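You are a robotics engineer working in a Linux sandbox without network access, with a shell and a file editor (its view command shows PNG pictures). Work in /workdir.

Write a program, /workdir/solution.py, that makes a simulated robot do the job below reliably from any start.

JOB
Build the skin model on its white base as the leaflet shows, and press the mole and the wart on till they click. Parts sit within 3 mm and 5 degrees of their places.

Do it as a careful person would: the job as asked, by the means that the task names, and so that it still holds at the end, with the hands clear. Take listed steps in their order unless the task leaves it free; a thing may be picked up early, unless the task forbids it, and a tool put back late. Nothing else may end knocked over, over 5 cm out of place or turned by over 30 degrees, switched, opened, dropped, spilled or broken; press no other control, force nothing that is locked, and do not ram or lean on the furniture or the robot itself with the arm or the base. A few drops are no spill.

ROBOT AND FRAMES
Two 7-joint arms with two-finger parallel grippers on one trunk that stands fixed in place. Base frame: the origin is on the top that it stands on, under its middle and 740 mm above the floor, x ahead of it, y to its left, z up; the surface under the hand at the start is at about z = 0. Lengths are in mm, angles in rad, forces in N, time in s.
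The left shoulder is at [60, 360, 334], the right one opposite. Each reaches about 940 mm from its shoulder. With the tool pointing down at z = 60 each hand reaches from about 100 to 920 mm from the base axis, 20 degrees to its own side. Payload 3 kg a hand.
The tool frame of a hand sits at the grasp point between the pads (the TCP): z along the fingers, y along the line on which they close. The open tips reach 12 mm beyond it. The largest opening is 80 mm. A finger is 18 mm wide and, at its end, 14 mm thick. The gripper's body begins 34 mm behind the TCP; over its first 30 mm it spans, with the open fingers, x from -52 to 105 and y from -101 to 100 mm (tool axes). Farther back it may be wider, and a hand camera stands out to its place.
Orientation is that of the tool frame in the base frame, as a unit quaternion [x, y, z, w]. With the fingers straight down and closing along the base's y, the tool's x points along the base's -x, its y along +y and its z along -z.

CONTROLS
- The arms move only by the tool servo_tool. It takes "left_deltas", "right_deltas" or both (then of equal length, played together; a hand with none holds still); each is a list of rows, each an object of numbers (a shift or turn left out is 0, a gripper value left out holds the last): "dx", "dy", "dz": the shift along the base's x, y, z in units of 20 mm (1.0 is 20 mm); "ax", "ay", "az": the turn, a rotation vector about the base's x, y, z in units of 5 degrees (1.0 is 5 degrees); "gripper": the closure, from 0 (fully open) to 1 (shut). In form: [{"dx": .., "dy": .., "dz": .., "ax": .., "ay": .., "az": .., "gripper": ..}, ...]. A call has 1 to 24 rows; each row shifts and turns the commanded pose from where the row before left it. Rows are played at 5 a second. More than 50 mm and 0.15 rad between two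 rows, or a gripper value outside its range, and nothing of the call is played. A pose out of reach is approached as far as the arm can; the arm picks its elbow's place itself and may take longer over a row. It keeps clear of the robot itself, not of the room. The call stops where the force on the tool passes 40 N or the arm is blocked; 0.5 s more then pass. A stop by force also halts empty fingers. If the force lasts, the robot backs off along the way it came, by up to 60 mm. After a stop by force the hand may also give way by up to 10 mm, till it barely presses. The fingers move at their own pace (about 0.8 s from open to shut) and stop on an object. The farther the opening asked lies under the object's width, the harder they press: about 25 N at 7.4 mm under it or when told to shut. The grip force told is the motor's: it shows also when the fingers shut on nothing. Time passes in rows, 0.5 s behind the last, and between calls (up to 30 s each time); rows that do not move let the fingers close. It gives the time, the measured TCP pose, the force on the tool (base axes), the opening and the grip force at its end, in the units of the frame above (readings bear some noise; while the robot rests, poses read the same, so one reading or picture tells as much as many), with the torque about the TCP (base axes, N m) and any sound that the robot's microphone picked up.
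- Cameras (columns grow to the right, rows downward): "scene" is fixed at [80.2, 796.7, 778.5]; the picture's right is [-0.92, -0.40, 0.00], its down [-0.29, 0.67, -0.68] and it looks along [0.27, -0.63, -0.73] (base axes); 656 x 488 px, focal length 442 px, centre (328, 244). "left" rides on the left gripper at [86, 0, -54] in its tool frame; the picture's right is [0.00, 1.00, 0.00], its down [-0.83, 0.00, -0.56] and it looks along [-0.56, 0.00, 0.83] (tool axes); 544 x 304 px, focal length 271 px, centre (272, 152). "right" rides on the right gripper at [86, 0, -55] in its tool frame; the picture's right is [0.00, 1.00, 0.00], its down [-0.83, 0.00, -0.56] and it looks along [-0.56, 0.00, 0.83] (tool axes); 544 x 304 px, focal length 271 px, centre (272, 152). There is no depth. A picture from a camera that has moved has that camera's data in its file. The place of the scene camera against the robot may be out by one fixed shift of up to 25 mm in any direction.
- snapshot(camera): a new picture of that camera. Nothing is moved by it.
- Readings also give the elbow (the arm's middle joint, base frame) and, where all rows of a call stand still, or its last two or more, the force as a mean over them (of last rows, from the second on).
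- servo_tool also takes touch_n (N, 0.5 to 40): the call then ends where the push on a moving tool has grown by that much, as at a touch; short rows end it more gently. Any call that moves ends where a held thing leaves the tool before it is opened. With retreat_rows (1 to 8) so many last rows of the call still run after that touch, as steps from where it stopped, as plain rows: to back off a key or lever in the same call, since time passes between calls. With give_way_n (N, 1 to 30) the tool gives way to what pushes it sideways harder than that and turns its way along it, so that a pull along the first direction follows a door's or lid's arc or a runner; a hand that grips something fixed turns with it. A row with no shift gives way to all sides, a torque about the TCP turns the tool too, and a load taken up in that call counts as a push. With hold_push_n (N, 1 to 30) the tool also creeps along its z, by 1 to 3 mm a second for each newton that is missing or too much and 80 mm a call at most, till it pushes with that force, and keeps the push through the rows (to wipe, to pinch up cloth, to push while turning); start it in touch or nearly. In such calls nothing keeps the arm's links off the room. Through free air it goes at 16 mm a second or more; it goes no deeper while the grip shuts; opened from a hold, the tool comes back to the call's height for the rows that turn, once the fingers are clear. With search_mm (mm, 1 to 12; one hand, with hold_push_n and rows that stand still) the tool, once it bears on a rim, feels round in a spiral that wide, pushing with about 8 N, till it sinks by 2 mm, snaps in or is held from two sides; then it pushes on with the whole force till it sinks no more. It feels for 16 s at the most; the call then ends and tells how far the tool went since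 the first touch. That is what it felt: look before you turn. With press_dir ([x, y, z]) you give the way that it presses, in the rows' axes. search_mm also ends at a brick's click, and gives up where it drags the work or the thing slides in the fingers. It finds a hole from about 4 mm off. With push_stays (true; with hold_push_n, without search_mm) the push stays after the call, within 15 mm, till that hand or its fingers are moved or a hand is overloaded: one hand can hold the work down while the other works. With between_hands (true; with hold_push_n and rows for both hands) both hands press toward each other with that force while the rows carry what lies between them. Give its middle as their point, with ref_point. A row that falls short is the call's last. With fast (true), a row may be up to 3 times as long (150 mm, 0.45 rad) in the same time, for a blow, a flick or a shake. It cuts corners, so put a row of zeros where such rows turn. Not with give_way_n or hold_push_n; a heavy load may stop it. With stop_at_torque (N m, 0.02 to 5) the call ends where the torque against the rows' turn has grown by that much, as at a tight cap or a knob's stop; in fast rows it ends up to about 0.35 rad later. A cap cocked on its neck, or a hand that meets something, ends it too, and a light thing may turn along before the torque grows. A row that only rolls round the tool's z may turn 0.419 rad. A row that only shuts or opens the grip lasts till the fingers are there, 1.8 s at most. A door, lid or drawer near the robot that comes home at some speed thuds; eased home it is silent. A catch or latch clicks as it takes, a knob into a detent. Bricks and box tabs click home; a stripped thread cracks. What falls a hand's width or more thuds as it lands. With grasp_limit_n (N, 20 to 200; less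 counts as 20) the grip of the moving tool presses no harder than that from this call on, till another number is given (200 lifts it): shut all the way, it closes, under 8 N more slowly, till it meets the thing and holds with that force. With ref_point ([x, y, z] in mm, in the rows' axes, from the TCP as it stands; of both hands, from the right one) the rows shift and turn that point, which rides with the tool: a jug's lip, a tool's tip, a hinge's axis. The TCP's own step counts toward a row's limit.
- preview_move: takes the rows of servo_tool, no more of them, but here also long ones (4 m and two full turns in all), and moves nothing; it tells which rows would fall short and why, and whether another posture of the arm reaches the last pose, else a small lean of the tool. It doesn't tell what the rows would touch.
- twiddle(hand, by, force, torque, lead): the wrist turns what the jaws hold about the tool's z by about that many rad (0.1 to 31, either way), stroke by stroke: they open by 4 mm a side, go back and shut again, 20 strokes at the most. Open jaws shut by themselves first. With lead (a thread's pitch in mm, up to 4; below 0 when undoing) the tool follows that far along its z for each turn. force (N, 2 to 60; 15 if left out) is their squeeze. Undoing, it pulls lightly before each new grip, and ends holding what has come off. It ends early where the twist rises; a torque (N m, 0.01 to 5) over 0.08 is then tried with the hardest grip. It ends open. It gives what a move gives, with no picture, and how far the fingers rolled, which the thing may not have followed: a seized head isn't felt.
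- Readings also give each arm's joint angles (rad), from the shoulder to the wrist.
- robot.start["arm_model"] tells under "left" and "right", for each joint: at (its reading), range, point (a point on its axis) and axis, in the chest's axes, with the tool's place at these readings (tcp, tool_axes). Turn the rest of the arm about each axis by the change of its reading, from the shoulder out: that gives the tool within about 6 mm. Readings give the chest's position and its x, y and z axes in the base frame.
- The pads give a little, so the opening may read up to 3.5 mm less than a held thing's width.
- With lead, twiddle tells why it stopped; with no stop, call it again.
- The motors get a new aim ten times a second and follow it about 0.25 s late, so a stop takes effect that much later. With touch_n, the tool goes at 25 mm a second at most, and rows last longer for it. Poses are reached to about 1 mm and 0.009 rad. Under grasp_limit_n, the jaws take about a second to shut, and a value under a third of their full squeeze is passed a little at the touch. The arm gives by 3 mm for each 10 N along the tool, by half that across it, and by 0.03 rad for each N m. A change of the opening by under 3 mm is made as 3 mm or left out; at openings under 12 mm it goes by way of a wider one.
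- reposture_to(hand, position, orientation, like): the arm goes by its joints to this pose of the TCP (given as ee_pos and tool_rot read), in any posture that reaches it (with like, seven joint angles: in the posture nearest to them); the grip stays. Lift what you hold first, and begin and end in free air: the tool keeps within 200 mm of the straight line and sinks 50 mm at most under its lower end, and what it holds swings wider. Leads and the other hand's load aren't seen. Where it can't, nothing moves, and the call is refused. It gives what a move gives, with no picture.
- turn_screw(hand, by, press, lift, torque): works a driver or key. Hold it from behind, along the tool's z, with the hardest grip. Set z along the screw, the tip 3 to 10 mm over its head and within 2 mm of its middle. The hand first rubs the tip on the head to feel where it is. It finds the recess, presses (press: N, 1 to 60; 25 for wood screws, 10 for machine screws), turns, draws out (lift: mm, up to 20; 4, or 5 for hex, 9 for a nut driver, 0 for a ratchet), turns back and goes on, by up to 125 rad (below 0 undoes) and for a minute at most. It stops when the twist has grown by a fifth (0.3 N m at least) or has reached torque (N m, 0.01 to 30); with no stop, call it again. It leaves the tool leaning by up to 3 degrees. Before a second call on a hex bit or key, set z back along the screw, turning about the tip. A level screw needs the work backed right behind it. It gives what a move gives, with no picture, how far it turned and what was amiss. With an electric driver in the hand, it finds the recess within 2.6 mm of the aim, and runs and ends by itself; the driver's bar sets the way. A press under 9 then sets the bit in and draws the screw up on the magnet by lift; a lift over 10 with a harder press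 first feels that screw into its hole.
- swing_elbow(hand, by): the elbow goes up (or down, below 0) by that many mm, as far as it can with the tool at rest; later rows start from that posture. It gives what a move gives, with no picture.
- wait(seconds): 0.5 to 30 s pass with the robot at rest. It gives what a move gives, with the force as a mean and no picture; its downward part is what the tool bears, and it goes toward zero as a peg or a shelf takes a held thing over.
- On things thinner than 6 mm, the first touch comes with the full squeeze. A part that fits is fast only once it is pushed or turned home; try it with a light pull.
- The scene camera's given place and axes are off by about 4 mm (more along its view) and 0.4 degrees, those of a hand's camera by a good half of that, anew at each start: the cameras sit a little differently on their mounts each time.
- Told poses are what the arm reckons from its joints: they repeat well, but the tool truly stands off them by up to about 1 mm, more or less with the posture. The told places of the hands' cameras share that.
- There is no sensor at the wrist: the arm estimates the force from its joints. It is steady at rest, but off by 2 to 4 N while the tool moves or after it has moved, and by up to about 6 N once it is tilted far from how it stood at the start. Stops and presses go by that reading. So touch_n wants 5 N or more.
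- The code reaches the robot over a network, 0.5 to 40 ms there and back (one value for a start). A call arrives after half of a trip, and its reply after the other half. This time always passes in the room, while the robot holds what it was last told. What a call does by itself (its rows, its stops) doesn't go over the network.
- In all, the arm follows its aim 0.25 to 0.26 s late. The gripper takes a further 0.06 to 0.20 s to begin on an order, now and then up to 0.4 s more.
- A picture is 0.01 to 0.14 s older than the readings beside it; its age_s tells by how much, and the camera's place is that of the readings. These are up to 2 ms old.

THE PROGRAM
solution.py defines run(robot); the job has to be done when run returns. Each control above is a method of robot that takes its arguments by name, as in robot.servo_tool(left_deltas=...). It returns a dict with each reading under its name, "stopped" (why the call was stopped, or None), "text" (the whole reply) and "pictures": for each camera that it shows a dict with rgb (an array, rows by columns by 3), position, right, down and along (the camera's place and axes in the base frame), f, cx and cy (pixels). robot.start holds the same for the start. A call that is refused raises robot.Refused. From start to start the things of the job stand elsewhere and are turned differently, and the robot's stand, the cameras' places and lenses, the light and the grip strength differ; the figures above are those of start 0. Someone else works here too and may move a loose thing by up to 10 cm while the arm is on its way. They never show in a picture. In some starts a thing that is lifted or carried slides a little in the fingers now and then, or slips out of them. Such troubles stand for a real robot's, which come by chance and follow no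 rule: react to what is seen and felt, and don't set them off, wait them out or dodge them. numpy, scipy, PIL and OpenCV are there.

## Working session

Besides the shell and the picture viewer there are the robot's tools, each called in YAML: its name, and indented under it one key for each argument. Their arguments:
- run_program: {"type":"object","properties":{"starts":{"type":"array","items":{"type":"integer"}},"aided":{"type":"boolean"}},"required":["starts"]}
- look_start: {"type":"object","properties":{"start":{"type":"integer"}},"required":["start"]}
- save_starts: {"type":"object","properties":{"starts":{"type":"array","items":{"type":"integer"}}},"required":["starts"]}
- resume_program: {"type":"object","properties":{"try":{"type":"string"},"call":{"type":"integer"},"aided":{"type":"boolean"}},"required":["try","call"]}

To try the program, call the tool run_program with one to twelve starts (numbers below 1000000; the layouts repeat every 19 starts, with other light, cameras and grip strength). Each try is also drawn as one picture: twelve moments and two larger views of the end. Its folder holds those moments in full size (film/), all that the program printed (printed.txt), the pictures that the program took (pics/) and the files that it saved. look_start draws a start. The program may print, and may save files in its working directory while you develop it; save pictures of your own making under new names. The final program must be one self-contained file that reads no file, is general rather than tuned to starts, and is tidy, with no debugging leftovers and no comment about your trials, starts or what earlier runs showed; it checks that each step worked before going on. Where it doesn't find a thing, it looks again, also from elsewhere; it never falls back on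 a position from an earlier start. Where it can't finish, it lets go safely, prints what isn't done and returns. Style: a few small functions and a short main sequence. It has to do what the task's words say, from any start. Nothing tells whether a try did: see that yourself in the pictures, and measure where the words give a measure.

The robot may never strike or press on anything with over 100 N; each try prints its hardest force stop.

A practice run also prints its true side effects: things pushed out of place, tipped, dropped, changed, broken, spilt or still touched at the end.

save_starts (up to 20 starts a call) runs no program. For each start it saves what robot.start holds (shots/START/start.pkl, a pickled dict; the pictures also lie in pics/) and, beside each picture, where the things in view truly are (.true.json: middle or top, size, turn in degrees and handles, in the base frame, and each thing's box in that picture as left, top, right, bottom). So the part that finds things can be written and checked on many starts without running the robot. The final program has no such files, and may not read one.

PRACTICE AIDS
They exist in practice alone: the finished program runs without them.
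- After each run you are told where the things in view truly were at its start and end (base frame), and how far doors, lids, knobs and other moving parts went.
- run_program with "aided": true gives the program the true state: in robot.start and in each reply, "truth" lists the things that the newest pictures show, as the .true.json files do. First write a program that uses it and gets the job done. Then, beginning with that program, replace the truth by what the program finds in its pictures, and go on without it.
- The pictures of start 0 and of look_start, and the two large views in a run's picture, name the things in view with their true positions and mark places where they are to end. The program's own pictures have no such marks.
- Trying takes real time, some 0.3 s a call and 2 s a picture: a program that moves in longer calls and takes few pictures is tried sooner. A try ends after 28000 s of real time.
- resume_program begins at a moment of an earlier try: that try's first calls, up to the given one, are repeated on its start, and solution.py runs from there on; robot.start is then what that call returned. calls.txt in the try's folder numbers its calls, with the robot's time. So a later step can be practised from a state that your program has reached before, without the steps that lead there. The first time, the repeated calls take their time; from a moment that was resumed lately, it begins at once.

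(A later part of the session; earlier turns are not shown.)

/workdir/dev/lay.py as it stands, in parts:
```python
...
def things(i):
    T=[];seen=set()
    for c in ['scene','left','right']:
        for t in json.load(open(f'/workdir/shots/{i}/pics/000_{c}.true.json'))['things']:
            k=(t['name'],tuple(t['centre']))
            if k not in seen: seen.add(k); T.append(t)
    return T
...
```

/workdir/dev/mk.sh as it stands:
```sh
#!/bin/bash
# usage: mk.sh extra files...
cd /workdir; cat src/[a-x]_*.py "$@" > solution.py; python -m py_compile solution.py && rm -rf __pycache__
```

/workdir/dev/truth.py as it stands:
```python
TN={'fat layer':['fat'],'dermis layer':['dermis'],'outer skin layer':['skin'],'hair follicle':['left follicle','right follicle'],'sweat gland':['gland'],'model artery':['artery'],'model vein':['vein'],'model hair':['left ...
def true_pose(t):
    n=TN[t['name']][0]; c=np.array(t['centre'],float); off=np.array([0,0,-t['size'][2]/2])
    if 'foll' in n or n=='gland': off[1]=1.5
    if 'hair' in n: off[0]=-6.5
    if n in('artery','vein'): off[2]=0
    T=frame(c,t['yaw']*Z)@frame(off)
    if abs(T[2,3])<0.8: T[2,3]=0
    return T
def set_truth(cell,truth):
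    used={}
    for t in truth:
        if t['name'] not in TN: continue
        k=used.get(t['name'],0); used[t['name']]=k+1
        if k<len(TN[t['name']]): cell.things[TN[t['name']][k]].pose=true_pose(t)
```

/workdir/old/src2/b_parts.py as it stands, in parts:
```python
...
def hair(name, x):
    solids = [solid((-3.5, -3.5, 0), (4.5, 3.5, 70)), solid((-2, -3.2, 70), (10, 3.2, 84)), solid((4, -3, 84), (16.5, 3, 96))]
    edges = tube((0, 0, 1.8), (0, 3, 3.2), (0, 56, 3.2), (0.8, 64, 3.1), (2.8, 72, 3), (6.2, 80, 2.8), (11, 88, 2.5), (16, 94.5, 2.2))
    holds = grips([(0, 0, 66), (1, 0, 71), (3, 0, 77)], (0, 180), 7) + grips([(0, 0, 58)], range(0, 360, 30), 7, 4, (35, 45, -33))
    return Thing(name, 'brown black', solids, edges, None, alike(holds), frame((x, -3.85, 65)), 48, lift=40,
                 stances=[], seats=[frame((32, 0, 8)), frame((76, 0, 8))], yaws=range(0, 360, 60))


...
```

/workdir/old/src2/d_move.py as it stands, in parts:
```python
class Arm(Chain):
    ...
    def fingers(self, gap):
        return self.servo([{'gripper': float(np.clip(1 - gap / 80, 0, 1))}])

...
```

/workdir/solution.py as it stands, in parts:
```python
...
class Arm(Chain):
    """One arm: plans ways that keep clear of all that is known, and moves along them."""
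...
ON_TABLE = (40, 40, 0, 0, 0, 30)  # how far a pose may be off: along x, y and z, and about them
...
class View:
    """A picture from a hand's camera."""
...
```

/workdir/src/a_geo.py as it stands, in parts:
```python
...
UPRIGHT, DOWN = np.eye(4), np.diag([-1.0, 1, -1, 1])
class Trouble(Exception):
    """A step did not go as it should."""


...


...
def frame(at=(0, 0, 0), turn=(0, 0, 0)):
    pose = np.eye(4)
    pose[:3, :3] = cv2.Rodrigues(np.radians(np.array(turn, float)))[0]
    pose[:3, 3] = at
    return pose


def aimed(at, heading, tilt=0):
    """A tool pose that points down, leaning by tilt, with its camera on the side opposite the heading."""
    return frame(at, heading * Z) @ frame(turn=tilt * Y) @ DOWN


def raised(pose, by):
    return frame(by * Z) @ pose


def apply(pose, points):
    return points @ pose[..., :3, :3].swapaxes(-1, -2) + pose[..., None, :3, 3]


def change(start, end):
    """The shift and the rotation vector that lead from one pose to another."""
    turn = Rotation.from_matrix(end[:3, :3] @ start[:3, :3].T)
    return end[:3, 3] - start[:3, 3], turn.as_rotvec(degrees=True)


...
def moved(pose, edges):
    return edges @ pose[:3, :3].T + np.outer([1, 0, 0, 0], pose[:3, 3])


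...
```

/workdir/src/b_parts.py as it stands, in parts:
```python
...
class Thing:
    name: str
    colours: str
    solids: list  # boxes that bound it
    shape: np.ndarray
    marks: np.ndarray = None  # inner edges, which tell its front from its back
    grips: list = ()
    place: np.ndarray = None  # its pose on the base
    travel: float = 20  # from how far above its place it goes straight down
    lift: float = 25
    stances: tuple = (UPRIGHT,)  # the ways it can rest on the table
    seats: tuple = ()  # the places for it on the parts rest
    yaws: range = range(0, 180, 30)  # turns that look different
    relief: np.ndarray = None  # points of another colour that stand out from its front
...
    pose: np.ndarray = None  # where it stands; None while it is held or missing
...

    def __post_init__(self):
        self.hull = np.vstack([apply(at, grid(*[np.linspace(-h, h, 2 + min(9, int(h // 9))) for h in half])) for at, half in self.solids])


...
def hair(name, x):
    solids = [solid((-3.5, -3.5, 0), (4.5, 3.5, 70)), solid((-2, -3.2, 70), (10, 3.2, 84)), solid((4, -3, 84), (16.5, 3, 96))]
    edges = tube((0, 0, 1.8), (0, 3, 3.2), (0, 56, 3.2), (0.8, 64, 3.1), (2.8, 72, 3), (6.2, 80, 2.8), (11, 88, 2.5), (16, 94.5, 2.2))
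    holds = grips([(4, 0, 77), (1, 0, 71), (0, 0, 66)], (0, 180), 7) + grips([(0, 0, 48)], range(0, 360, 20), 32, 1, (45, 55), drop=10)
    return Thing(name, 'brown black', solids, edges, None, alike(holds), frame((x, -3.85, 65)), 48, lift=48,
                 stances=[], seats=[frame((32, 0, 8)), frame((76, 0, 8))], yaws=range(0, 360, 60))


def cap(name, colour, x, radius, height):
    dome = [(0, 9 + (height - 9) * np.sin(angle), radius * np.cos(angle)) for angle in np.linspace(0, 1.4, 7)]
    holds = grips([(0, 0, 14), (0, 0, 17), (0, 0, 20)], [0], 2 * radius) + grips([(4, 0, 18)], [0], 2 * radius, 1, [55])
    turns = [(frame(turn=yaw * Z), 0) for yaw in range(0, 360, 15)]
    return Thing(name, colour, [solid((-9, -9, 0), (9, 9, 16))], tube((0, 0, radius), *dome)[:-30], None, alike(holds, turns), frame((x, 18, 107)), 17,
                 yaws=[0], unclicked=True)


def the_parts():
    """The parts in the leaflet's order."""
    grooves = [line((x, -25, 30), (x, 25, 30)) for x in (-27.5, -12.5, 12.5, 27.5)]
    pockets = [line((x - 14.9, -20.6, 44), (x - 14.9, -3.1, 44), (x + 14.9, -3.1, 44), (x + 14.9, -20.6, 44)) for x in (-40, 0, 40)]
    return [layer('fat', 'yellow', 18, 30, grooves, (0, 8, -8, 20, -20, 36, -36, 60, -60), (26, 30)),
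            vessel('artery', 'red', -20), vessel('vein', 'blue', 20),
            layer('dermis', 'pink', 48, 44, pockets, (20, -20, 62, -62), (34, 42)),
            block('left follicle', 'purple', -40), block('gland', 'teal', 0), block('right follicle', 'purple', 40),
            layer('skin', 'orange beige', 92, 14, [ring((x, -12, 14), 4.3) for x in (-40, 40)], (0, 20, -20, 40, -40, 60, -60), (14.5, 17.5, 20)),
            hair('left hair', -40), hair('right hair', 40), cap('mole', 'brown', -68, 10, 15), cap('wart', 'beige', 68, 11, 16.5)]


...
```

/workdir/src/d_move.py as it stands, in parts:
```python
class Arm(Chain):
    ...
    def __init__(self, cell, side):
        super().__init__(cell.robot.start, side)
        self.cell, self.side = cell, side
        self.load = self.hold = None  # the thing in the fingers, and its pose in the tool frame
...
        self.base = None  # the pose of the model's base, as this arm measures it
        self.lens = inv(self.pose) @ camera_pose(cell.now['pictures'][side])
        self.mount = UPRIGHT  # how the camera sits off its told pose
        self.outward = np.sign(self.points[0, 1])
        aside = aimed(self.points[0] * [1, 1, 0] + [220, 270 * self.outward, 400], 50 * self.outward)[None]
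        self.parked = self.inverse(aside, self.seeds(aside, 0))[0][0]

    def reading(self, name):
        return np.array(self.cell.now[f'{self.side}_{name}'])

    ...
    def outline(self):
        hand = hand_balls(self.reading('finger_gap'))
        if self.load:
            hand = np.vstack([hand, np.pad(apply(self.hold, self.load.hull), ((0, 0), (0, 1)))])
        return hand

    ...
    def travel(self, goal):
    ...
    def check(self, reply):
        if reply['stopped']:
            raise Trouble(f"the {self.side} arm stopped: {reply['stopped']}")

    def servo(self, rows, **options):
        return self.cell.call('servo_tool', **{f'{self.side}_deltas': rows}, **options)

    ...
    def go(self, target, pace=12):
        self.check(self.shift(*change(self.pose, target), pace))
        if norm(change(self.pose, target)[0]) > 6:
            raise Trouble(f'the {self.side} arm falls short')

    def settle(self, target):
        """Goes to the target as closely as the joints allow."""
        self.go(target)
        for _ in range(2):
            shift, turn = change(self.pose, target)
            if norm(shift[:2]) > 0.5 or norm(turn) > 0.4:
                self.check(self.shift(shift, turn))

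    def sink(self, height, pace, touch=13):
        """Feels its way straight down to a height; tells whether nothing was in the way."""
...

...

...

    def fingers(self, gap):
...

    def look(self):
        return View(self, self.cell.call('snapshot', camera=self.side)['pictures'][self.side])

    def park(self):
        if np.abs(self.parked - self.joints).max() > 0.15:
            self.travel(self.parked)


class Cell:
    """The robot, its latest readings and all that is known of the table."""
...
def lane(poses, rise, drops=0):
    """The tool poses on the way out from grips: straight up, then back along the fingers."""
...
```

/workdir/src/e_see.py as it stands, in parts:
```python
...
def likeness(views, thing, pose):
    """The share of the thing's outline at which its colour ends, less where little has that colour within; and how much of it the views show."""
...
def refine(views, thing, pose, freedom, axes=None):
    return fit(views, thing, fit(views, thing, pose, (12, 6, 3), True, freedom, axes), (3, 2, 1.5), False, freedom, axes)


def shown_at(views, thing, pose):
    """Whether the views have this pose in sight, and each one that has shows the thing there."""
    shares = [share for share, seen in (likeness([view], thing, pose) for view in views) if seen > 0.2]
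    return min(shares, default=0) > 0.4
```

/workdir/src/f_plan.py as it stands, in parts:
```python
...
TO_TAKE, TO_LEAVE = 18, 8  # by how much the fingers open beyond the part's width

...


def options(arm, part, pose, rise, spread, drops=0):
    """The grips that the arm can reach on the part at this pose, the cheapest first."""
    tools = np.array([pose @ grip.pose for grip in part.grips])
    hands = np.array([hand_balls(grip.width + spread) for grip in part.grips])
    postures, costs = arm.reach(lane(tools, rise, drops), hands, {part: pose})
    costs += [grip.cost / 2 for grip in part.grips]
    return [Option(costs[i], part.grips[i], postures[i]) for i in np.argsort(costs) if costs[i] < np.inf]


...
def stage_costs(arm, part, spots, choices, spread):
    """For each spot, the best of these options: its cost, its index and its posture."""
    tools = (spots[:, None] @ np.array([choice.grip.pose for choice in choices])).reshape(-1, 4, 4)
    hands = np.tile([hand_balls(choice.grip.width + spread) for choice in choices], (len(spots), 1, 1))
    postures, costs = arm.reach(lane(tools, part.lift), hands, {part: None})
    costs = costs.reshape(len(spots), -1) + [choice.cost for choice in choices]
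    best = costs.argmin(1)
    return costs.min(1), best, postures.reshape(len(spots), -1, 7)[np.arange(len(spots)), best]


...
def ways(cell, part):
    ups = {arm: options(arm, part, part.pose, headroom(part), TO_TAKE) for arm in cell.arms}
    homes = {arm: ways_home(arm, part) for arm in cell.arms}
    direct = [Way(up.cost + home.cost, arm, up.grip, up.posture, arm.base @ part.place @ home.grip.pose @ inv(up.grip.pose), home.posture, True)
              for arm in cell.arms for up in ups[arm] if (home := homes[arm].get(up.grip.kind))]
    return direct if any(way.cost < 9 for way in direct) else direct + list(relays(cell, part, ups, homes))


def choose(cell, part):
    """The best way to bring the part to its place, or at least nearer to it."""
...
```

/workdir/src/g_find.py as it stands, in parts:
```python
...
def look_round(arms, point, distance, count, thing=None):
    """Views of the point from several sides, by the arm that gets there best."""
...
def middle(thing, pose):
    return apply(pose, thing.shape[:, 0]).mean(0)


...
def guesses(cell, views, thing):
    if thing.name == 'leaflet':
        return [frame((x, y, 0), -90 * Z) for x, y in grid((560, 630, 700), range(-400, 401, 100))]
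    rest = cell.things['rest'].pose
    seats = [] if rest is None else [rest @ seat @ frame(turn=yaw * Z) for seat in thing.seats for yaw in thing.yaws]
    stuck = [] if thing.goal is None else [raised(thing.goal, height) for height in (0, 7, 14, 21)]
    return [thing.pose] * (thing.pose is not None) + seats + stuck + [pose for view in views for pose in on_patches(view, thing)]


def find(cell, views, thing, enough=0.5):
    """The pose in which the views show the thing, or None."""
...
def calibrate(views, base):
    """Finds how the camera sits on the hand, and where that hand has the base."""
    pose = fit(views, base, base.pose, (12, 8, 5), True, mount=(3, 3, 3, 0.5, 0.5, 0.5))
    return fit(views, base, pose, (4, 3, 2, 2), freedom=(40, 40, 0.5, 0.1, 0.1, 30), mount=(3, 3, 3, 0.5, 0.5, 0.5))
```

```bash
cd /workdir; python - <<'EOF'
def sub(f,a,b,n=1):
    s=open(f).read(); assert a in s,(f,a); open(f,'w').write(s.replace(a,b,n))
f='src/b_parts.py'
sub(f,"48, lift=40","48, lift=48")
sub(f,"""    near: np.ndarray = None  # where it went missing
    goal: np.ndarray = None  # the pose in which it was let go on the model
""","""    near: np.ndarray = None  # the point where it was last known to be
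    goal: np.ndarray = None  # the pose on the model to which it was last carried
""")
sub(f,"    clicks: bool = False\n","    unclicked: bool = False  # it has yet to be pressed on till it clicks\n")
sub(f,"clicks=True","unclicked=True")
f='src/f_plan.py'
sub(f,"lane(tools, max(part.lift, part.travel * (not part.stances)))","lane(tools, part.lift)")
sub(f,"options(arm, part, part.pose, part.lift, TO_TAKE)","options(arm, part, part.pose, headroom(part), TO_TAKE)")
sub(f,'''def options(''','''def headroom(part):
    """How far the part has to go straight up to come free."""
    on_model = part.goal is not None and norm((part.goal - part.pose)[:2, 3]) < 15
    return max(part.lift, (part.travel + (part.goal - part.pose)[2, 3]) if on_model else 0)


def options(''')
f='src/g_find.py'
sub(f,"""    return seats + stuck + [pose""","""    return [thing.pose] * (thing.pose is not None) + seats + stuck + [pose""")
f='src/d_move.py'
sub(f,'''    def leave(self, rise, back=55):
        """Ends any push, goes straight up to this height and then back along the fingers."""
        self.check(self.shift(max(3, rise - self.pose[2, 3]) * Z, pace=5))
        self.check(self.shift(-back * self.pose[:3, 2]))
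''','''    def rise(self, height):
        if height > self.pose[2, 3] + 1:
            self.check(self.shift((height - self.pose[2, 3]) * Z, pace=4))

    def leave(self, height):
        """Goes straight up to a height and then back along the fingers."""
        self.rise(height)
        self.check(self.shift(-55 * self.pose[:3, 2]))
''')
sub(f,"""        return self.servo([{'gripper': float(np.clip(1 - gap / 80, 0, 1))}])""","""        self.servo([{'gripper': float(np.clip(1 - gap / 80, 0, 1))}, {}])""")
sub(f,"""        self.base = None""","""        self.way_back = None  # to where the load was taken from
        self.base = None""")
EOF
cat > src/h_track.py <<'EOF'


# ---------------------------------------------------------------- keeping track of the table

LOOKOUTS = ((160, 580, 0), (500, 560, 0), (700, 480, 90), (470, 130, 0), (200, 130, 0))


def overview(cell):
    return [view for arm in cell.arms for x, y, z in LOOKOUTS for view in look_round([arm], np.array([x, y * arm.outward, z]), 470, 1)]


def find_all(cell, views, things, rounds=3):
    """Finds the things, with a new round of views while one is missing."""
    for attempt in range(rounds):
        if attempt and any(thing.pose is None for thing in things):
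            views += overview(cell)
        for thing in things:
            thing.pose = find(cell, views, thing) if thing.pose is None else thing.pose


def gauge(arm, base):
    """Has the arm measure the base and its own camera. Returns the views."""
    views = []
    for _ in range(3):
        views += look_round([arm], base.pose[:3, 3] + 30 * Z, 260, 5, base)
        arm.mount = UPRIGHT
        arm.base = calibrate(views, base) if views else base.pose
        if likeness(views, base, arm.base)[0] > 0.6:
            return views
    raise Trouble(f'the {arm.side} camera does not show the base')


def survey(cell):
    leaflet, tub, base, rest = (cell.things[name] for name in ('leaflet', 'tub', 'base', 'rest'))
    for arm in cell.arms:
        x, y, z = arm.pose[:3, 3]
        arm.go(aimed((min(x, 440), y, max(z, 310)), 0), 30)
    cell.floor = 280
    views = overview(cell)
    find_all(cell, views, [leaflet, base])
    if base.pose is None or leaflet.pose is None:
        raise Trouble('the base or the leaflet is not to be seen')
    cell.floor = 150
    for arm in cell.arms[::-1]:
        views += gauge(arm, base)
        base.pose = arm.base
    find_all(cell, views, [tub, rest], 2)
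    if rest.pose is not None:
        views += look_round(cell.arms, rest.pose[:3, 3] + 30 * Z, 280, 2, rest)
        rest.pose = refine(views, rest, rest.pose, ON_TABLE)
    find_all(cell, views, cell.parts)
    cell.floor = 0


def notice(cell, views):
    """Follows the loose things that someone has moved."""
    for thing in [cell.things['rest']] + cell.parts:
        if thing.goal is None and thing.pose is not None and not shown_at(views, thing, thing.pose):
            pose = find(cell, views, thing, 0.7)
            if pose is not None and norm(pose[:3, 3] - thing.pose[:3, 3]) < 140:
                thing.pose = pose


def inspect(cell, part):
    """Measures the part's pose in close views; tells whether it is there."""
    part.near = middle(part, part.pose)
    views = look_round(cell.arms, part.near, 150 + 0.6 * np.ptp(part.hull, axis=0).max(), 2, part)
    notice(cell, views)
    pose = find(cell, views, part, 0.35)
    if pose is None:
        return False
    part.pose = refine(views, part, pose, ON_TABLE if apply(pose, part.hull)[:, 2].min() < 3 else LOOSE)
    return len(views) > 1 and shown_at(views, part, part.pose)


def locate(cell, part):
    """Makes sure where the part is. Where it isn't as thought, looks for it near by and then everywhere."""
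    for attempt in range(5):
        if attempt or part.pose is None:
            views = overview(cell) if attempt > 2 or part.near is None else look_round(cell.arms, part.near, 330, 3, part)
            notice(cell, views)
            pose = find(cell, views, part)
            part.pose = part.pose if pose is None else pose
        if part.pose is not None and inspect(cell, part):
            return
    raise Lost(f'the {part.name} is not to be found')


def confirm(arm, part):
    """Corrects the part's pose by a picture from where the hand is."""
    views = [arm.look()]
    pose = refine(views, part, part.pose, (3, 3, 0, 0, 0, 3))
    if not shown_at(views, part, pose) or np.abs(apply(pose - part.pose, part.hull)).max() > 6:
        raise Trouble(f'the {part.name} has moved')
    part.pose = pose


def check_hold(arm):
    """Makes sure that the part is in the fingers, and measures how it sits there."""
    views, part = [arm.look()], arm.load
    if arm.reading('finger_gap') < 2.5:
        raise Trouble(f'the {part.name} is not in the fingers')
    pose = refine(views, part, arm.pose @ arm.hold, IN_JAWS, arm.pose)
    if shown_at(views, part, pose):
        arm.hold = inv(arm.pose) @ pose
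EOF
cat > src/i_job.py <<'EOF'


# ---------------------------------------------------------------- handling the parts

NUDGES = ((0, 0), (0, 0), (1.5, 0), (-1.5, 0), (0, 1.5), (0, -1.5), (2, 2), (-2, -2), (2, -2), (-2, 2))


def grasp(arm, part, grip):
    before = inv(arm.pose) @ part.pose
    arm.fingers(0)
    if not 2.5 < arm.reading('finger_gap') < grip.width + 3:
        arm.fingers(grip.width + TO_TAKE)
        raise Trouble(f'the fingers missed the {part.name}')
    arm.hold = frame((before - inv(grip.pose))[:3, 3] * (1, 0, 1)) @ inv(grip.pose)
    arm.load, part.pose = part, None


def pick(way, part):
    arm, rise = way.arm, headroom(part)
    arm.fingers(way.grip.width + TO_TAKE)
    arm.travel(way.start)
    confirm(arm, part)
    height = (part.pose @ way.grip.pose)[2, 3]
    try:
        arm.go(raised(part.pose @ way.grip.pose, rise))
        confirm(arm, part)
        arm.settle(raised(part.pose @ way.grip.pose, rise))
        if not (arm.sink(height + 8, 3) and arm.sink(height, 1.5)):
            raise Trouble(f'something is in the way to the {part.name}')
        confirm(arm, part)
        arm.way_back = way._replace(target=part.pose, end=way.start, final=False)
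        grasp(arm, part, way.grip)
    finally:
        arm.leave(height + rise)
    check_hold(arm)


def lower(arm, seat, top, beyond):
    """Feels its way down from top to a little beyond the seat; tells whether it got there."""
    for height, pace in (max(top - 12, seat + 4), 1), (seat + 4, 2.5), (seat - beyond, 0.5):
        if not arm.sink(height, pace):
            break
    return arm.pose[2, 3] < seat + 3.5


def press(arm):
    """Presses down till it clicks, as hard as a push fit may take, and eases off again."""
    for _ in range(14):
        if not arm.cell.clicked and arm.reading('force')[2] < 31:
            arm.check(arm.shift(-Z, pace=0.5))
    arm.check(arm.shift(0.3 * max(0, arm.reading('force')[2]) * Z, pace=2))


def press_with_tips(arm, cap):
    apex = apply(cap.pose, cap.shape[:, 0])[:, 2].max() * Z + cap.pose[:3, 3] * (1, 1, 0)
    tool, tip = arm.pose, np.array([-9 * np.clip(10 * arm.pose[2, 0], -1, 1), 0, 12])
    tool[:3, 3] = apex - tool[:3, :3] @ tip
    arm.rise(tool[2, 3] + 8)
    arm.fingers(0)
    arm.settle(raised(tool, 8))
    arm.sink(tool[2, 3] - 3, 0.5, 8)
    press(arm)
    arm.rise(tool[2, 3] + 8)


def insert(way, part):
    """Brings the held part down to its target, a little to one side where it catches."""
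    arm = way.arm
    rise, drop = (part.travel, way.grip.drop) if way.final else (part.lift, 0)
    for x, y in NUDGES:
        arm.go(frame((x, y, rise)) @ way.target @ inv(arm.hold))
        check_hold(arm)
        tool = frame((x, y, 0)) @ way.target @ inv(arm.hold)
        arm.settle(raised(tool, rise))
        if lower(arm, tool[2, 3] + drop, tool[2, 3] + rise, -2 if way.final and part.unclicked else 1.5 * (not drop)):
            return tool[2, 3] + rise
        arm.rise(tool[2, 3] + rise)
    arm.leave(0)
    raise Trouble(f'the {part.name} does not go in')


def put(way, part):
    arm, cell = way.arm, way.arm.cell
    part.goal = way.target if way.final else None
    arm.travel(way.end)
    cell.clicked = False
    top = insert(way, part)
    if way.final and part.unclicked:
        press(arm)
    arm.fingers(way.grip.width + TO_LEAVE)
    arm.load, part.pose = None, way.target
    if way.final and part.unclicked and not cell.clicked:
        arm.rise(top)
        press_with_tips(arm, part)
    arm.leave(top)
    part.unclicked &= not cell.clicked


def let_go(arm):
    """Frees the hand: takes what it still holds back to where it came from, or else sets it down gently."""
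    part = arm.load
    if part and arm.reading('finger_gap') > 2.5:
        try:
            return put(arm.way_back, part)
        except Trouble:
            height = arm.pose[2, 3]
            if arm.reading('finger_gap') > 2.5:
                arm.sink(0, 1.5)
                arm.fingers(arm.way_back.grip.width + TO_LEAVE)
                arm.leave(height)
    if part:
        arm.load, part.near = None, arm.pose[:3, 3] * (1, 1, 0)
        arm.rise(150)


def in_place(part, allowance):
    """Whether the part was seen at its goal, within that share of the tolerance."""
    if part.goal is None or part.unclicked:
        return False
    shift, turn = change(part.goal, part.pose)
    return norm(shift) < 3 and norm(turn) < 5 and abs(turn[2]) < 5 * allowance


def install(cell, part):
    """Looks where the part is and moves it on, till it is seen in its place."""
    for attempt in range(9):
        try:
            locate(cell, part)
            if in_place(part, 0.4 + 0.15 * attempt):
                return
            way = choose(cell, part)
            pick(way, part)
            put(way, part)
        except Trouble as trouble:
            for arm in cell.arms:
                let_go(arm)
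            if isinstance(trouble, Lost):
                raise
            print(f'Once more, as {trouble}.')
    raise Trouble(f'the {part.name} could not be put in its place')


def run(robot):
    cell = Cell(robot)
    to_do = list(cell.parts)
    try:
        survey(cell)
        while to_do:
            install(cell, to_do[0])
            to_do.pop(0)
        for hair in cell.things['left hair'], cell.things['right hair']:
            install(cell, hair)
        for arm in cell.arms:
            arm.park()
    except Trouble as trouble:
        print(f"Stopped, as {trouble}. Not done: {', '.join(part.name for part in to_do) or 'the last check'}.")
EOF
python - <<'EOF'
s=open('/workdir/src/a_geo.py').read()
s=s.replace('''    """A step did not go as it should."""
''','''    """A step did not go as it should."""


class Lost(Trouble):
    """A part is nowhere to be seen."""
''');open('/workdir/src/a_geo.py','w').write(s)
EOF
```

```text
(no output)
```

```bash
cd /workdir; cat > dev/z_dbg.py <<'EOF'

import pickle,sys,time,traceback
np.set_printoptions(suppress=True,precision=1,linewidth=200)
LOG=[]; TR=[[]]; CELL=[None]; DBG=[]
def say(*a): DBG.append('%4.0f #%d c%d '%(CELL[0].now['t'],len(LOG)-1,NC[0])+' '.join(str(x) for x in a))
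NC=[0]
_call=Cell.call
def call(s,control,**k):
    CELL[0]=s
    try: r=_call(s,control,**k)
    except s.robot.Refused as e: say('refused',control,str(e)[:80]); raise
    finally: NC[0]+=1
    if r.get('truth'): TR[0]=r['truth']
    if r.get('heard'): say('heard',r['heard'])
    if r.get('stopped'): say('stop',sys._getframe(3).f_code.co_name,r['stopped'][:110],[ (a.pose[:3,3],a.reading('force')) for a in s.arms if a.side+'_deltas' in k or k.get('hand')==a.side])
    return r
Cell.call=call
def look(arm):
    r=arm.cell.call('snapshot',camera=arm.side); f=sys._getframe(1); names=[]
    while f and f.f_code.co_name not in('run','_run'): names.append(f.f_code.co_name); part=f.f_locals.get('part'); f=f.f_back
    LOG.append(dict(tag=' '.join(n for n in names if n not in('wrap','<listcomp>','look_round')),part=CUR[0],hand=arm.side,pic=r['pictures'][arm.side],pose=arm.pose,truth=r.get('truth'),gap=float(arm.reading('finger_gap')),hold=arm.hold if arm.load else None,q=arm.joints,
        things={n:t.pose for n,t in arm.cell.things.items()},goals={n:t.goal for n,t in arm.cell.things.items()},mounts=[a.mount for a in arm.cell.arms],bases=[a.base for a in arm.cell.arms]))
    return View(arm,r['pictures'][arm.side])
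Arm.look=look; CUR=['']
def terr(th,pose,truth=None):
    c=[t for t in truth or TR[0] if t['name'] in TN and th.name in TN[t['name']]]
    if not c or pose is None: return '-'
    t=min(c,key=lambda t:norm(true_pose(t)[:3,3]-pose[:3,3])); T=true_pose(t)
    off=inv(T)@np.r_[t['centre'],1]; d=(pose@off)[:3]-t['centre']; y=change(T,pose)[1][2]
    if th.name in('artery','vein'): y=(np.degrees(np.arctan2(pose[1,1],pose[0,1])-np.arctan2(T[1,1],T[0,1]))+90)%180-90
    if th.name in('mole','wart','tub'): y=0
    return 'err %s tilt %s/%.0f'%(np.r_[d,y],t['tilt'],np.degrees(np.arccos(min(1,pose[2,2]))))
def hook(name,after):
    f=globals()[name]
    def wrap(*a,**k):
        try: r=f(*a,**k)
        except Trouble as e: say('TROUBLE in',name,e); raise
        after(r,*a); return r
    globals()[name]=wrap
def _survey(r,cell):
    seen=list({(t['name'],tuple(t['centre'])):t for l in LOG for t in l['truth'] or []}.values())
    for n,t in cell.things.items():
        if n!='wall': say('survey',n,None if t.pose is None else t.pose[:3,3],terr(t,t.pose,seen))
    for a in cell.arms: say('gauge',a.side,terr(cell.things['base'],a.base,seen),'mount',*change(UPRIGHT,a.mount))
hook('survey',_survey)
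hook('inspect',lambda r,cell,p:say('inspect',p.name,r,'%.2f'%find.score,p.pose[:3,3],terr(p,p.pose),*(('off goal',*change(p.goal,p.pose)) if p.goal is not None else ())))
hook('confirm',lambda r,arm,p:say('  confirm',terr(p,p.pose)))
hook('check_hold',lambda r,arm:say('  hold',terr(arm.load,arm.pose@arm.hold),'gap',arm.reading('finger_gap'),'slid',*change(inv(arm.way_back.grip.pose),arm.hold)))
hook('choose',lambda w,cell,p:say('choose',p.name,w.arm.side,'%.1f'%w.cost,w.grip.pose[:3,3],w.grip.pose[:3,2],'' if w.final else 'RELAY %s'%w.target[:3,3]))
hook('lower',lambda r,arm,seat,*a:say('  lower',r,'%.1f'%(arm.pose[2,3]-seat),arm.reading('force')))
hook('press',lambda r,arm:say('  press',arm.cell.clicked,arm.reading('force'),'grip',arm.reading('gripper_force')))
for n in ('pick','put','locate'): hook(n,lambda *a:0)
_install=install
def install(cell,part): CUR[0]=part.name; _install(cell,part); say('DONE',part.name)
_run=run
def run(robot):
    t0=time.process_time()
    try: _run(robot)
    except Exception: print(traceback.format_exc()[-600:])
    finally:
        say('end cpu %.0f'%(time.process_time()-t0)); open('dbg.txt','w').write('\n'.join(DBG)+'\n'); pickle.dump(LOG,open('log.pkl','wb'))
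EOF
bash dev/mk.sh dev/truth.py dev/z_dbg.py; python -m pyflakes solution.py 2>/dev/null | head; wc solution.py
```

```text
 1205  7677 61528 solution.py
```

run_program:
  starts: [3,8]
  aided: true

```text
start 3: the program ran to its end; ended at 573 s after 393 calls; force stops 0; side effects: none; picture: runs/017_start3/film.png
truly, at the start (base frame, mm): fat layer middle [243.0, 261.0, 15.0], turned 1.0 degrees; dermis layer middle [480.0, -462.0, 22.0], turned -33.0 degrees; outer skin layer middle [420.0, 257.0, 7.0], turned -83.0 degrees; hair follicle middle [409.0, -281.0, 17.0], turned 113.0 degrees; hair follicle middle [385.0, 553.0, 17.0], turned 145.0 degrees; sweat gland middle [365.0, 370.0, 17.0], turned -13.0 degrees; model artery middle [482.0, -221.0, 20.0], turned -92.0 degrees; model vein middle [481.0, -266.0, 20.0], turned -92.0 degrees; model hair middle [485.0, -319.0, 56.0], turned -32.0 degrees; model hair middle [483.0, -363.0, 56.0], turned -32.0 degrees; model mole middle [354.0, 234.0, 8.0], turned -73.0 degrees; model wart middle [423.0, -86.0, 8.0], turned 145.0 degrees; leaflet middle [657.0, -11.0, 133.0], turned -92.0 degrees; model parts rest middle [480.0, -287.0, 16.0], turned -92.0 degrees; model wipes tub middle [749.0, -550.0, 70.0], turned -102.0 degrees; skin model base middle [276.0, 50.0, 58.0], turned -90.0 degrees
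truly, at the end (base frame, mm): fat layer middle [284.0, 51.0, 33.0], turned -90.0 degrees; dermis layer middle [285.0, 50.0, 70.0], turned -90.0 degrees; outer skin layer middle [420.0, 257.0, 7.0], turned -83.0 degrees; hair follicle middle [271.0, 90.0, 75.0], turned -89.0 degrees; hair follicle middle [385.0, 553.0, 17.0], turned 145.0 degrees; sweat gland middle [271.0, 50.0, 75.0], turned -90.0 degrees; model artery middle [284.0, 70.0, 48.0], turned -90.0 degrees; model vein middle [284.0, 31.0, 48.0], turned 90.0 degrees; model hair middle [485.0, -319.0, 56.0], turned -32.0 degrees; model hair middle [483.0, -363.0, 56.0], turned -32.0 degrees; model mole middle [354.0, 234.0, 8.0], turned -73.0 degrees; model wart middle [423.0, -86.0, 8.0], turned 145.0 degrees; skin model base middle [276.0, 50.0, 58.0], turned -90.0 degrees; leaflet middle [657.0, -11.0, 133.0], turned -92.0 degrees; model parts rest middle [480.0, -287.0, 16.0], turned -92.0 degrees
Once more, as no way to bring the artery to its place.
Stopped, as the gland is not to be found. Not done: gland, right follicle, skin, left hair, right hair, mole, wart.

start 8: the program ran to its end; ended at 841 s after 503 calls; force stops 0; side effects: none; picture: runs/017_start8/film.png
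truly, at the start (base frame, mm): fat layer middle [265.0, 156.0, 15.0], turned -49.0 degrees; dermis layer middle [462.0, -95.0, 22.0], turned 78.0 degrees; outer skin layer middle [463.0, 88.0, 7.0], turned -161.0 degrees; hair follicle middle [446.0, -305.0, 17.0], turned 98.0 degrees; hair follicle middle [512.0, 267.0, 17.0], turned 132.0 degrees; model artery middle [407.0, -376.0, 20.0], turned -116.0 degrees; model vein middle [388.0, -416.0, 20.0], turned -116.0 degrees; model hair middle [370.0, -466.0, 56.0], turned -56.0 degrees; model hair middle [351.0, -506.0, 56.0], turned -56.0 degrees; model wart middle [482.0, -382.0, 8.0], turned 169.0 degrees; leaflet middle [673.0, -1.0, 133.0], turned -88.0 degrees; model parts rest middle [378.0, -435.0, 16.0], turned -116.0 degrees; skin model base middle [276.0, -50.0, 58.0], turned -90.0 degrees
truly, at the end (base frame, mm): fat layer middle [284.0, -50.0, 33.0], turned -90.0 degrees; dermis layer middle [284.0, -50.0, 70.0], turned -90.0 degrees; outer skin layer middle [463.0, 88.0, 7.0], turned -161.0 degrees; hair follicle middle [270.0, -90.0, 75.0], turned -90.0 degrees; hair follicle middle [270.0, -11.0, 75.0], turned -91.0 degrees; sweat gland middle [270.0, -50.0, 75.0], turned -90.0 degrees; model artery middle [284.0, -30.0, 48.0], turned -90.0 degrees; model vein middle [286.0, -70.0, 48.0], turned -90.0 degrees; model hair middle [370.0, -466.0, 56.0], turned -56.0 degrees; model hair middle [351.0, -506.0, 56.0], turned -56.0 degrees; model wart middle [482.0, -382.0, 8.0], turned 169.0 degrees; skin model base middle [276.0, -50.0, 58.0], turned -90.0 degrees; model parts rest middle [378.0, -435.0, 16.0], turned -116.0 degrees; leaflet middle [673.0, -1.0, 133.0], turned -88.0 degrees
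Once more, as the gland does not go in.
Once more, as the right follicle has moved.
Once more, as no way to bring the right follicle to its place.
Once more, as no way to bring the right follicle to its place.
Once more, as no way to bring the right follicle to its place.
Once more, as no way to bring the right follicle to its place.
Once more, as no way to bring the right follicle to its place.
Once more, as no way to bring the right follicle to its place.
Once more, as no way to bring the right follicle to its place.
Stopped, as the right follicle could not be put in its place. Not done: right follicle, skin, left hair, right hair, mole, wart.
```

```bash
cd /workdir; cut -c1-190 runs/017_start3/dbg.txt | head -90
```

```text
 103 #21 c65 survey fat [241.7 262.4   0. ] err [-1.3  1.4  0.   0.4] tilt 0/0
 103 #21 c65 survey artery [ 483.1 -220.5   20. ] err [ 1.1  0.5 -0.   0.8] tilt 9/0
 103 #21 c65 survey vein [ 481.6 -266.2   20. ] err [ 0.6 -0.2 -0.  -0.5] tilt 9/0
 103 #21 c65 survey dermis [ 481.3 -462.7    0. ] err [ 1.3 -0.7  0.  -0.5] tilt 0/0
 103 #21 c65 survey left follicle [ 407.4 -281.2    0. ] err [-0.2  0.4  0.   0.3] tilt 0/0
 103 #21 c65 survey gland [365.2 372.2   0. ] err [-0.2  0.8  0.  -2.2] tilt 0/0
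 103 #21 c65 survey right follicle [385.1 552.2   0. ] err [1.  0.5 0.  0.9] tilt 0/0
 103 #21 c65 survey skin [420.6 258.1   0. ] err [0.6 1.1 0.  0. ] tilt 0/0
 103 #21 c65 survey left hair [ 476.9 -358.8    8. ] err [-0.9  0.3 -0.  -5.5] tilt 2/0
 103 #21 c65 survey right hair [ 478.6 -315.5    8. ] err [-1.  -0.1 -0.  -1.7] tilt 2/0
 103 #21 c65 survey mole [353.9 235.3   0. ] err [-0.1  1.3  0.   0. ] tilt 0/0
 103 #21 c65 survey wart [424.4 -87.    0. ] err [ 1.4 -1.   0.   0. ] tilt 0/0
 103 #21 c65 survey leaflet [661.5 -14.4   0. ] err [ 4.5 -3.4  0.   0.2] tilt 0/0
 103 #21 c65 survey tub [ 753.3 -556.6    0. ] err [ 4.3 -6.6  0.   0. ] tilt 0/0
 103 #21 c65 survey base [275.9  49.9   0.1] err [-0.1 -0.2  0.1  0.2] tilt 0/0
 103 #21 c65 survey rest [ 479.9 -287.7   -0. ] err [-0.1 -0.7 -0.  -0.7] tilt 0/0
 103 #21 c65 gauge left err [-0.1 -0.2  0.1  0.2] tilt 0/0 mount [-1.1 -1.6  0.1] [ 0.1  0.2 -0.1]
 103 #21 c65 gauge right err [ 0.  -0.3  0.2  0.2] tilt 0/0 mount [ 1.5 -1.3 -2.6] [ 0.   0.2 -0.3]
 133 #22 c76 refused reposture_to it found no way there; nothing moved
 140 #23 c82 inspect fat True 0.86 [243.  260.9   0. ] err [-0.  -0.1  0.   0.4] tilt 0/0
 140 #23 c82 choose fat right 2.8 [ 8.  0. 26.] [ 0.  0. -1.] 
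 145 #23 c84 refused reposture_to it found no way there; nothing moved
 151 #24 c90   confirm err [-0.2 -0.3  0.   0.5] tilt 0/0
 153 #25 c92   confirm err [-0.1 -0.6  0.   0.5] tilt 0/0
 157 #26 c96   confirm err [ 0.1 -0.6  0.   0.6] tilt 0/0
 162 #27 c100   hold err [ 0.7 -0.9  1.2  0.4] tilt 0/0 gap 49.8 slid [-0.6  0.3 -1.5] [-0.1 -0.5 -0.1]
 166 #28 c103   hold err [-0.8 -0.6  1.1  0.6] tilt 0/1 gap 49.8 slid [-0.5  0.2 -1.5] [ 0.2 -0.6 -0.3]
 181 #28 c109   lower True 0.7 [-2.6 -2.7  6.7]
 195 #30 c117 inspect fat True 0.82 [284.4  50.2  18.4] err [ 0.4 -0.8  0.4  0. ] tilt 0/0 off goal [0.4 0.5 0.2] [-0.1 -0.1 -0.2]
 195 #30 c117 DONE fat
 200 #32 c121 inspect artery True 0.74 [ 489.7 -214.4    7. ] err [  7.7   6.6 -13.   -0.2] tilt 9/0
 200 #32 c121 TROUBLE in choose no way to bring the artery to its place
 217 #34 c125 inspect artery True 0.70 [ 482.5 -221.    19.9] err [ 0.5 -0.  -0.1  0. ] tilt 9/0
 217 #34 c125 choose artery right 4.3 [ 0.  0. 10.] [ 0.  0. -1.] 
 222 #35 c128   confirm err [ 0.4 -0.2 -0.1 -0.5] tilt 9/0
 223 #36 c130   confirm err [-0.1 -0.6 -0.1 -0.7] tilt 9/0
 228 #37 c135   confirm err [ 0.3 -1.  -0.1 -1.1] tilt 9/0
 233 #38 c139   hold err [ 0.1 -3.1 -1.9 -0.6] tilt 9/1 gap 49.0 slid [-2.3 -0.   2.2] [ 0.2  0.4 -0.2]
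 243 #39 c143   hold err [-0.1 -3.7 -2.5  0.3] tilt 9/0 gap 49.0 slid [-3.3 -0.2  2.9] [ 0.6  0.5 -0.2]
 249 #39 c146   lower True -0.4 [ 0.4 -0.9  0.2]
 258 #41 c154 inspect artery True 0.66 [284.4  70.7  48.4] err [0.4 0.7 0.4 0.1] tilt 9/0 off goal [0.5 1.  0.2] [ 0.  -0.2 -0.1]
 258 #41 c154 DONE artery
 265 #43 c160 inspect vein True 0.86 [ 480.6 -266.    20. ] err [-0.4  0.  -0.   0.2] tilt 9/1
 265 #43 c160 choose vein right 3.6 [ 1.5 -0.   6.8] [-0.2  0.  -1. ] 
 271 #44 c164   confirm err [-0.8  0.  -0.  -1.2] tilt 9/1
 272 #45 c166   confirm err [-0.5 -0.5 -0.  -1.8] tilt 9/1
 278 #46 c171   confirm err [-0.6 -1.5 -0.  -2.5] tilt 9/1
 283 #47 c175   hold err [-0.4 -3.3 -0.6 -1.6] tilt 9/1 gap 49.2 slid [-1.9  0.1  0.2] [-0.5  0.1 -0.2]
 290 #48 c180   hold err [-0.9  4.6 -2.  -0.7] tilt 3/13 gap 49.2 slid [-3.6  0.1  1.7] [-0.3  1.3 -0.2]
 296 #48 c185   lower True -0.2 [-0.3 -0.4  0.4]
 305 #50 c193 inspect vein True 0.68 [283.7  30.3  48.6] err [-0.3 -0.7  0.6  0.5] tilt 45/12 off goal [-0.4  0.6  0.4] [-0.   0.9  0.3]
 305 #50 c193 DONE vein
 312 #52 c198 inspect dermis True 0.84 [ 480.2 -462.    -0. ] err [ 0.2  0.  -0.   0.2] tilt 0/0
 312 #52 c198 choose dermis right 3.6 [20.  0. 34.] [ 0.  0. -1.] 
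 318 #53 c201   confirm err [ 0.1  0.1 -0.   0.1] tilt 0/0
 320 #54 c203   confirm err [-0.4 -0.2 -0.   0.1] tilt 0/0
 325 #55 c209   confirm err [ 0.3  0.1 -0.  -0.2] tilt 0/0
 331 #56 c213   hold err [-0.  -0.5  1.   0. ] tilt 0/0 gap 50.0 slid [-0.3  0.2 -1.3] [ 0.1 -0.1 -0. ]
 338 #57 c218   hold err [-0.3 -0.8  1.   0.3] tilt 0/0 gap 50.0 slid [-0.3  0.1 -1.8] [ 0.3 -0.1 -0.2]
 352 #57 c224   lower True 1.1 [-2.  -1.6  8.2]
 364 #59 c231 inspect dermis True 0.73 [284.4  50.4  48.5] err [-0.4 -0.6  0.5  0.2] tilt 0/0 off goal [0.5 0.7 0.3] [ 0.1  0.3 -0. ]
 364 #59 c231 DONE dermis
 372 #61 c237 inspect left follicle True 0.85 [ 407.7 -281.4    0. ] err [0.  0.2 0.  0.2] tilt 0/0
 372 #61 c237 choose left follicle right 3.2 [ 0.  0. 38.] [ 0.  0. -1.] 
 376 #62 c240   confirm err [-0.3  0.1  0.   1. ] tilt 0/0
 378 #63 c242   confirm err [0.5 0.6 0.  1. ] tilt 0/0
 384 #64 c248   confirm err [0.9 0.5 0.  1. ] tilt 0/0
 388 #65 c252   hold err [ 1.   0.3  0.1 -0.4] tilt 0/2 gap 28.3 slid [-0.   0.  -0.1] [-0.1 -1.6  0.2]
 394 #66 c256   hold err [-0.4  0.   1.   0.3] tilt 2/3 gap 28.3 slid [-0.2  0.2 -0.2] [-0.2 -4.8  0.2]
 402 #66 c260   lower True 2.4 [-0.9  0.4  8.4]
 410 #68 c267 inspect left follicle True 0.38 [273.1  91.   58.3] err [ 0.8  1.   0.3 -0.7] tilt 0/1 off goal [1.2 1.3 0. ] [-0.1  0.6  0. ]
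 410 #68 c267 DONE left follicle
 418 #70 c273 inspect gland True 0.78 [365.9 371.4   0. ] err [ 0.6 -0.   0.  -0.6] tilt 0/0
 418 #70 c273 choose gland right 2.8 [ 0.  0. 38.] [ 0.  0. -1.] 
 423 #71 c276   confirm err [ 0.3 -0.2  0.  -0.5] tilt 0/0
 424 #72 c278   confirm err [ 0.2 -0.3  0.  -0.9] tilt 0/0
 429 #73 c283   confirm err [ 0.1 -1.4  0.  -0.7] tilt 0/0
 434 #74 c287   hold err [-0.1 -0.6  0.2  0.3] tilt 0/5 gap 27.9 slid [-2.2  0.1  0. ] [-0.1 -5.2 -0.4]
 441 #75 c292   hold err [-0.3  0.2  0.8  0.5] tilt 5/2 gap 27.9 slid [-2.3 -0.4 -0.2] [ 0.6 -6.5 -0.5]
 451 #75 c297   lower True 2.6 [-1.8 -1.2 11.3]
 460 #77 c304 inspect gland False 0.19 [272.2  49.6  58.2] err [-0.3 -0.4  0.2  0.2] tilt 0/0 off goal [0. 0. 0.] [0. 0. 0.]
 473 #82 c314 inspect gland False 0.27 [272.2  49.6  58.2] err [-0.3 -0.4  0.2  0.2] tilt 0/0 off goal [0. 0. 0.] [0. 0. 0.]
 487 #87 c324 inspect gland False 0.11 [272.2  49.6  58.2] err [-0.3 -0.4  0.2  0.2] tilt 0/0 off goal [0. 0. 0.] [0. 0. 0.]
 531 #99 c359 inspect gland False 0.26 [272.2  49.6  58.2] err [-0.3 -0.4  0.2  0.2] tilt 0/0 off goal [0. 0. 0.] [0. 0. 0.]
 572 #111 c393 inspect gland False 0.34 [272.2  49.6  58.2] err [-0.3 -0.4  0.2  0.2] tilt 0/0 off goal [0. 0. 0.] [0. 0. 0.]
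 572 #111 c393 TROUBLE in locate the gland is not to be found
 572 #111 c393 end cpu 55
```

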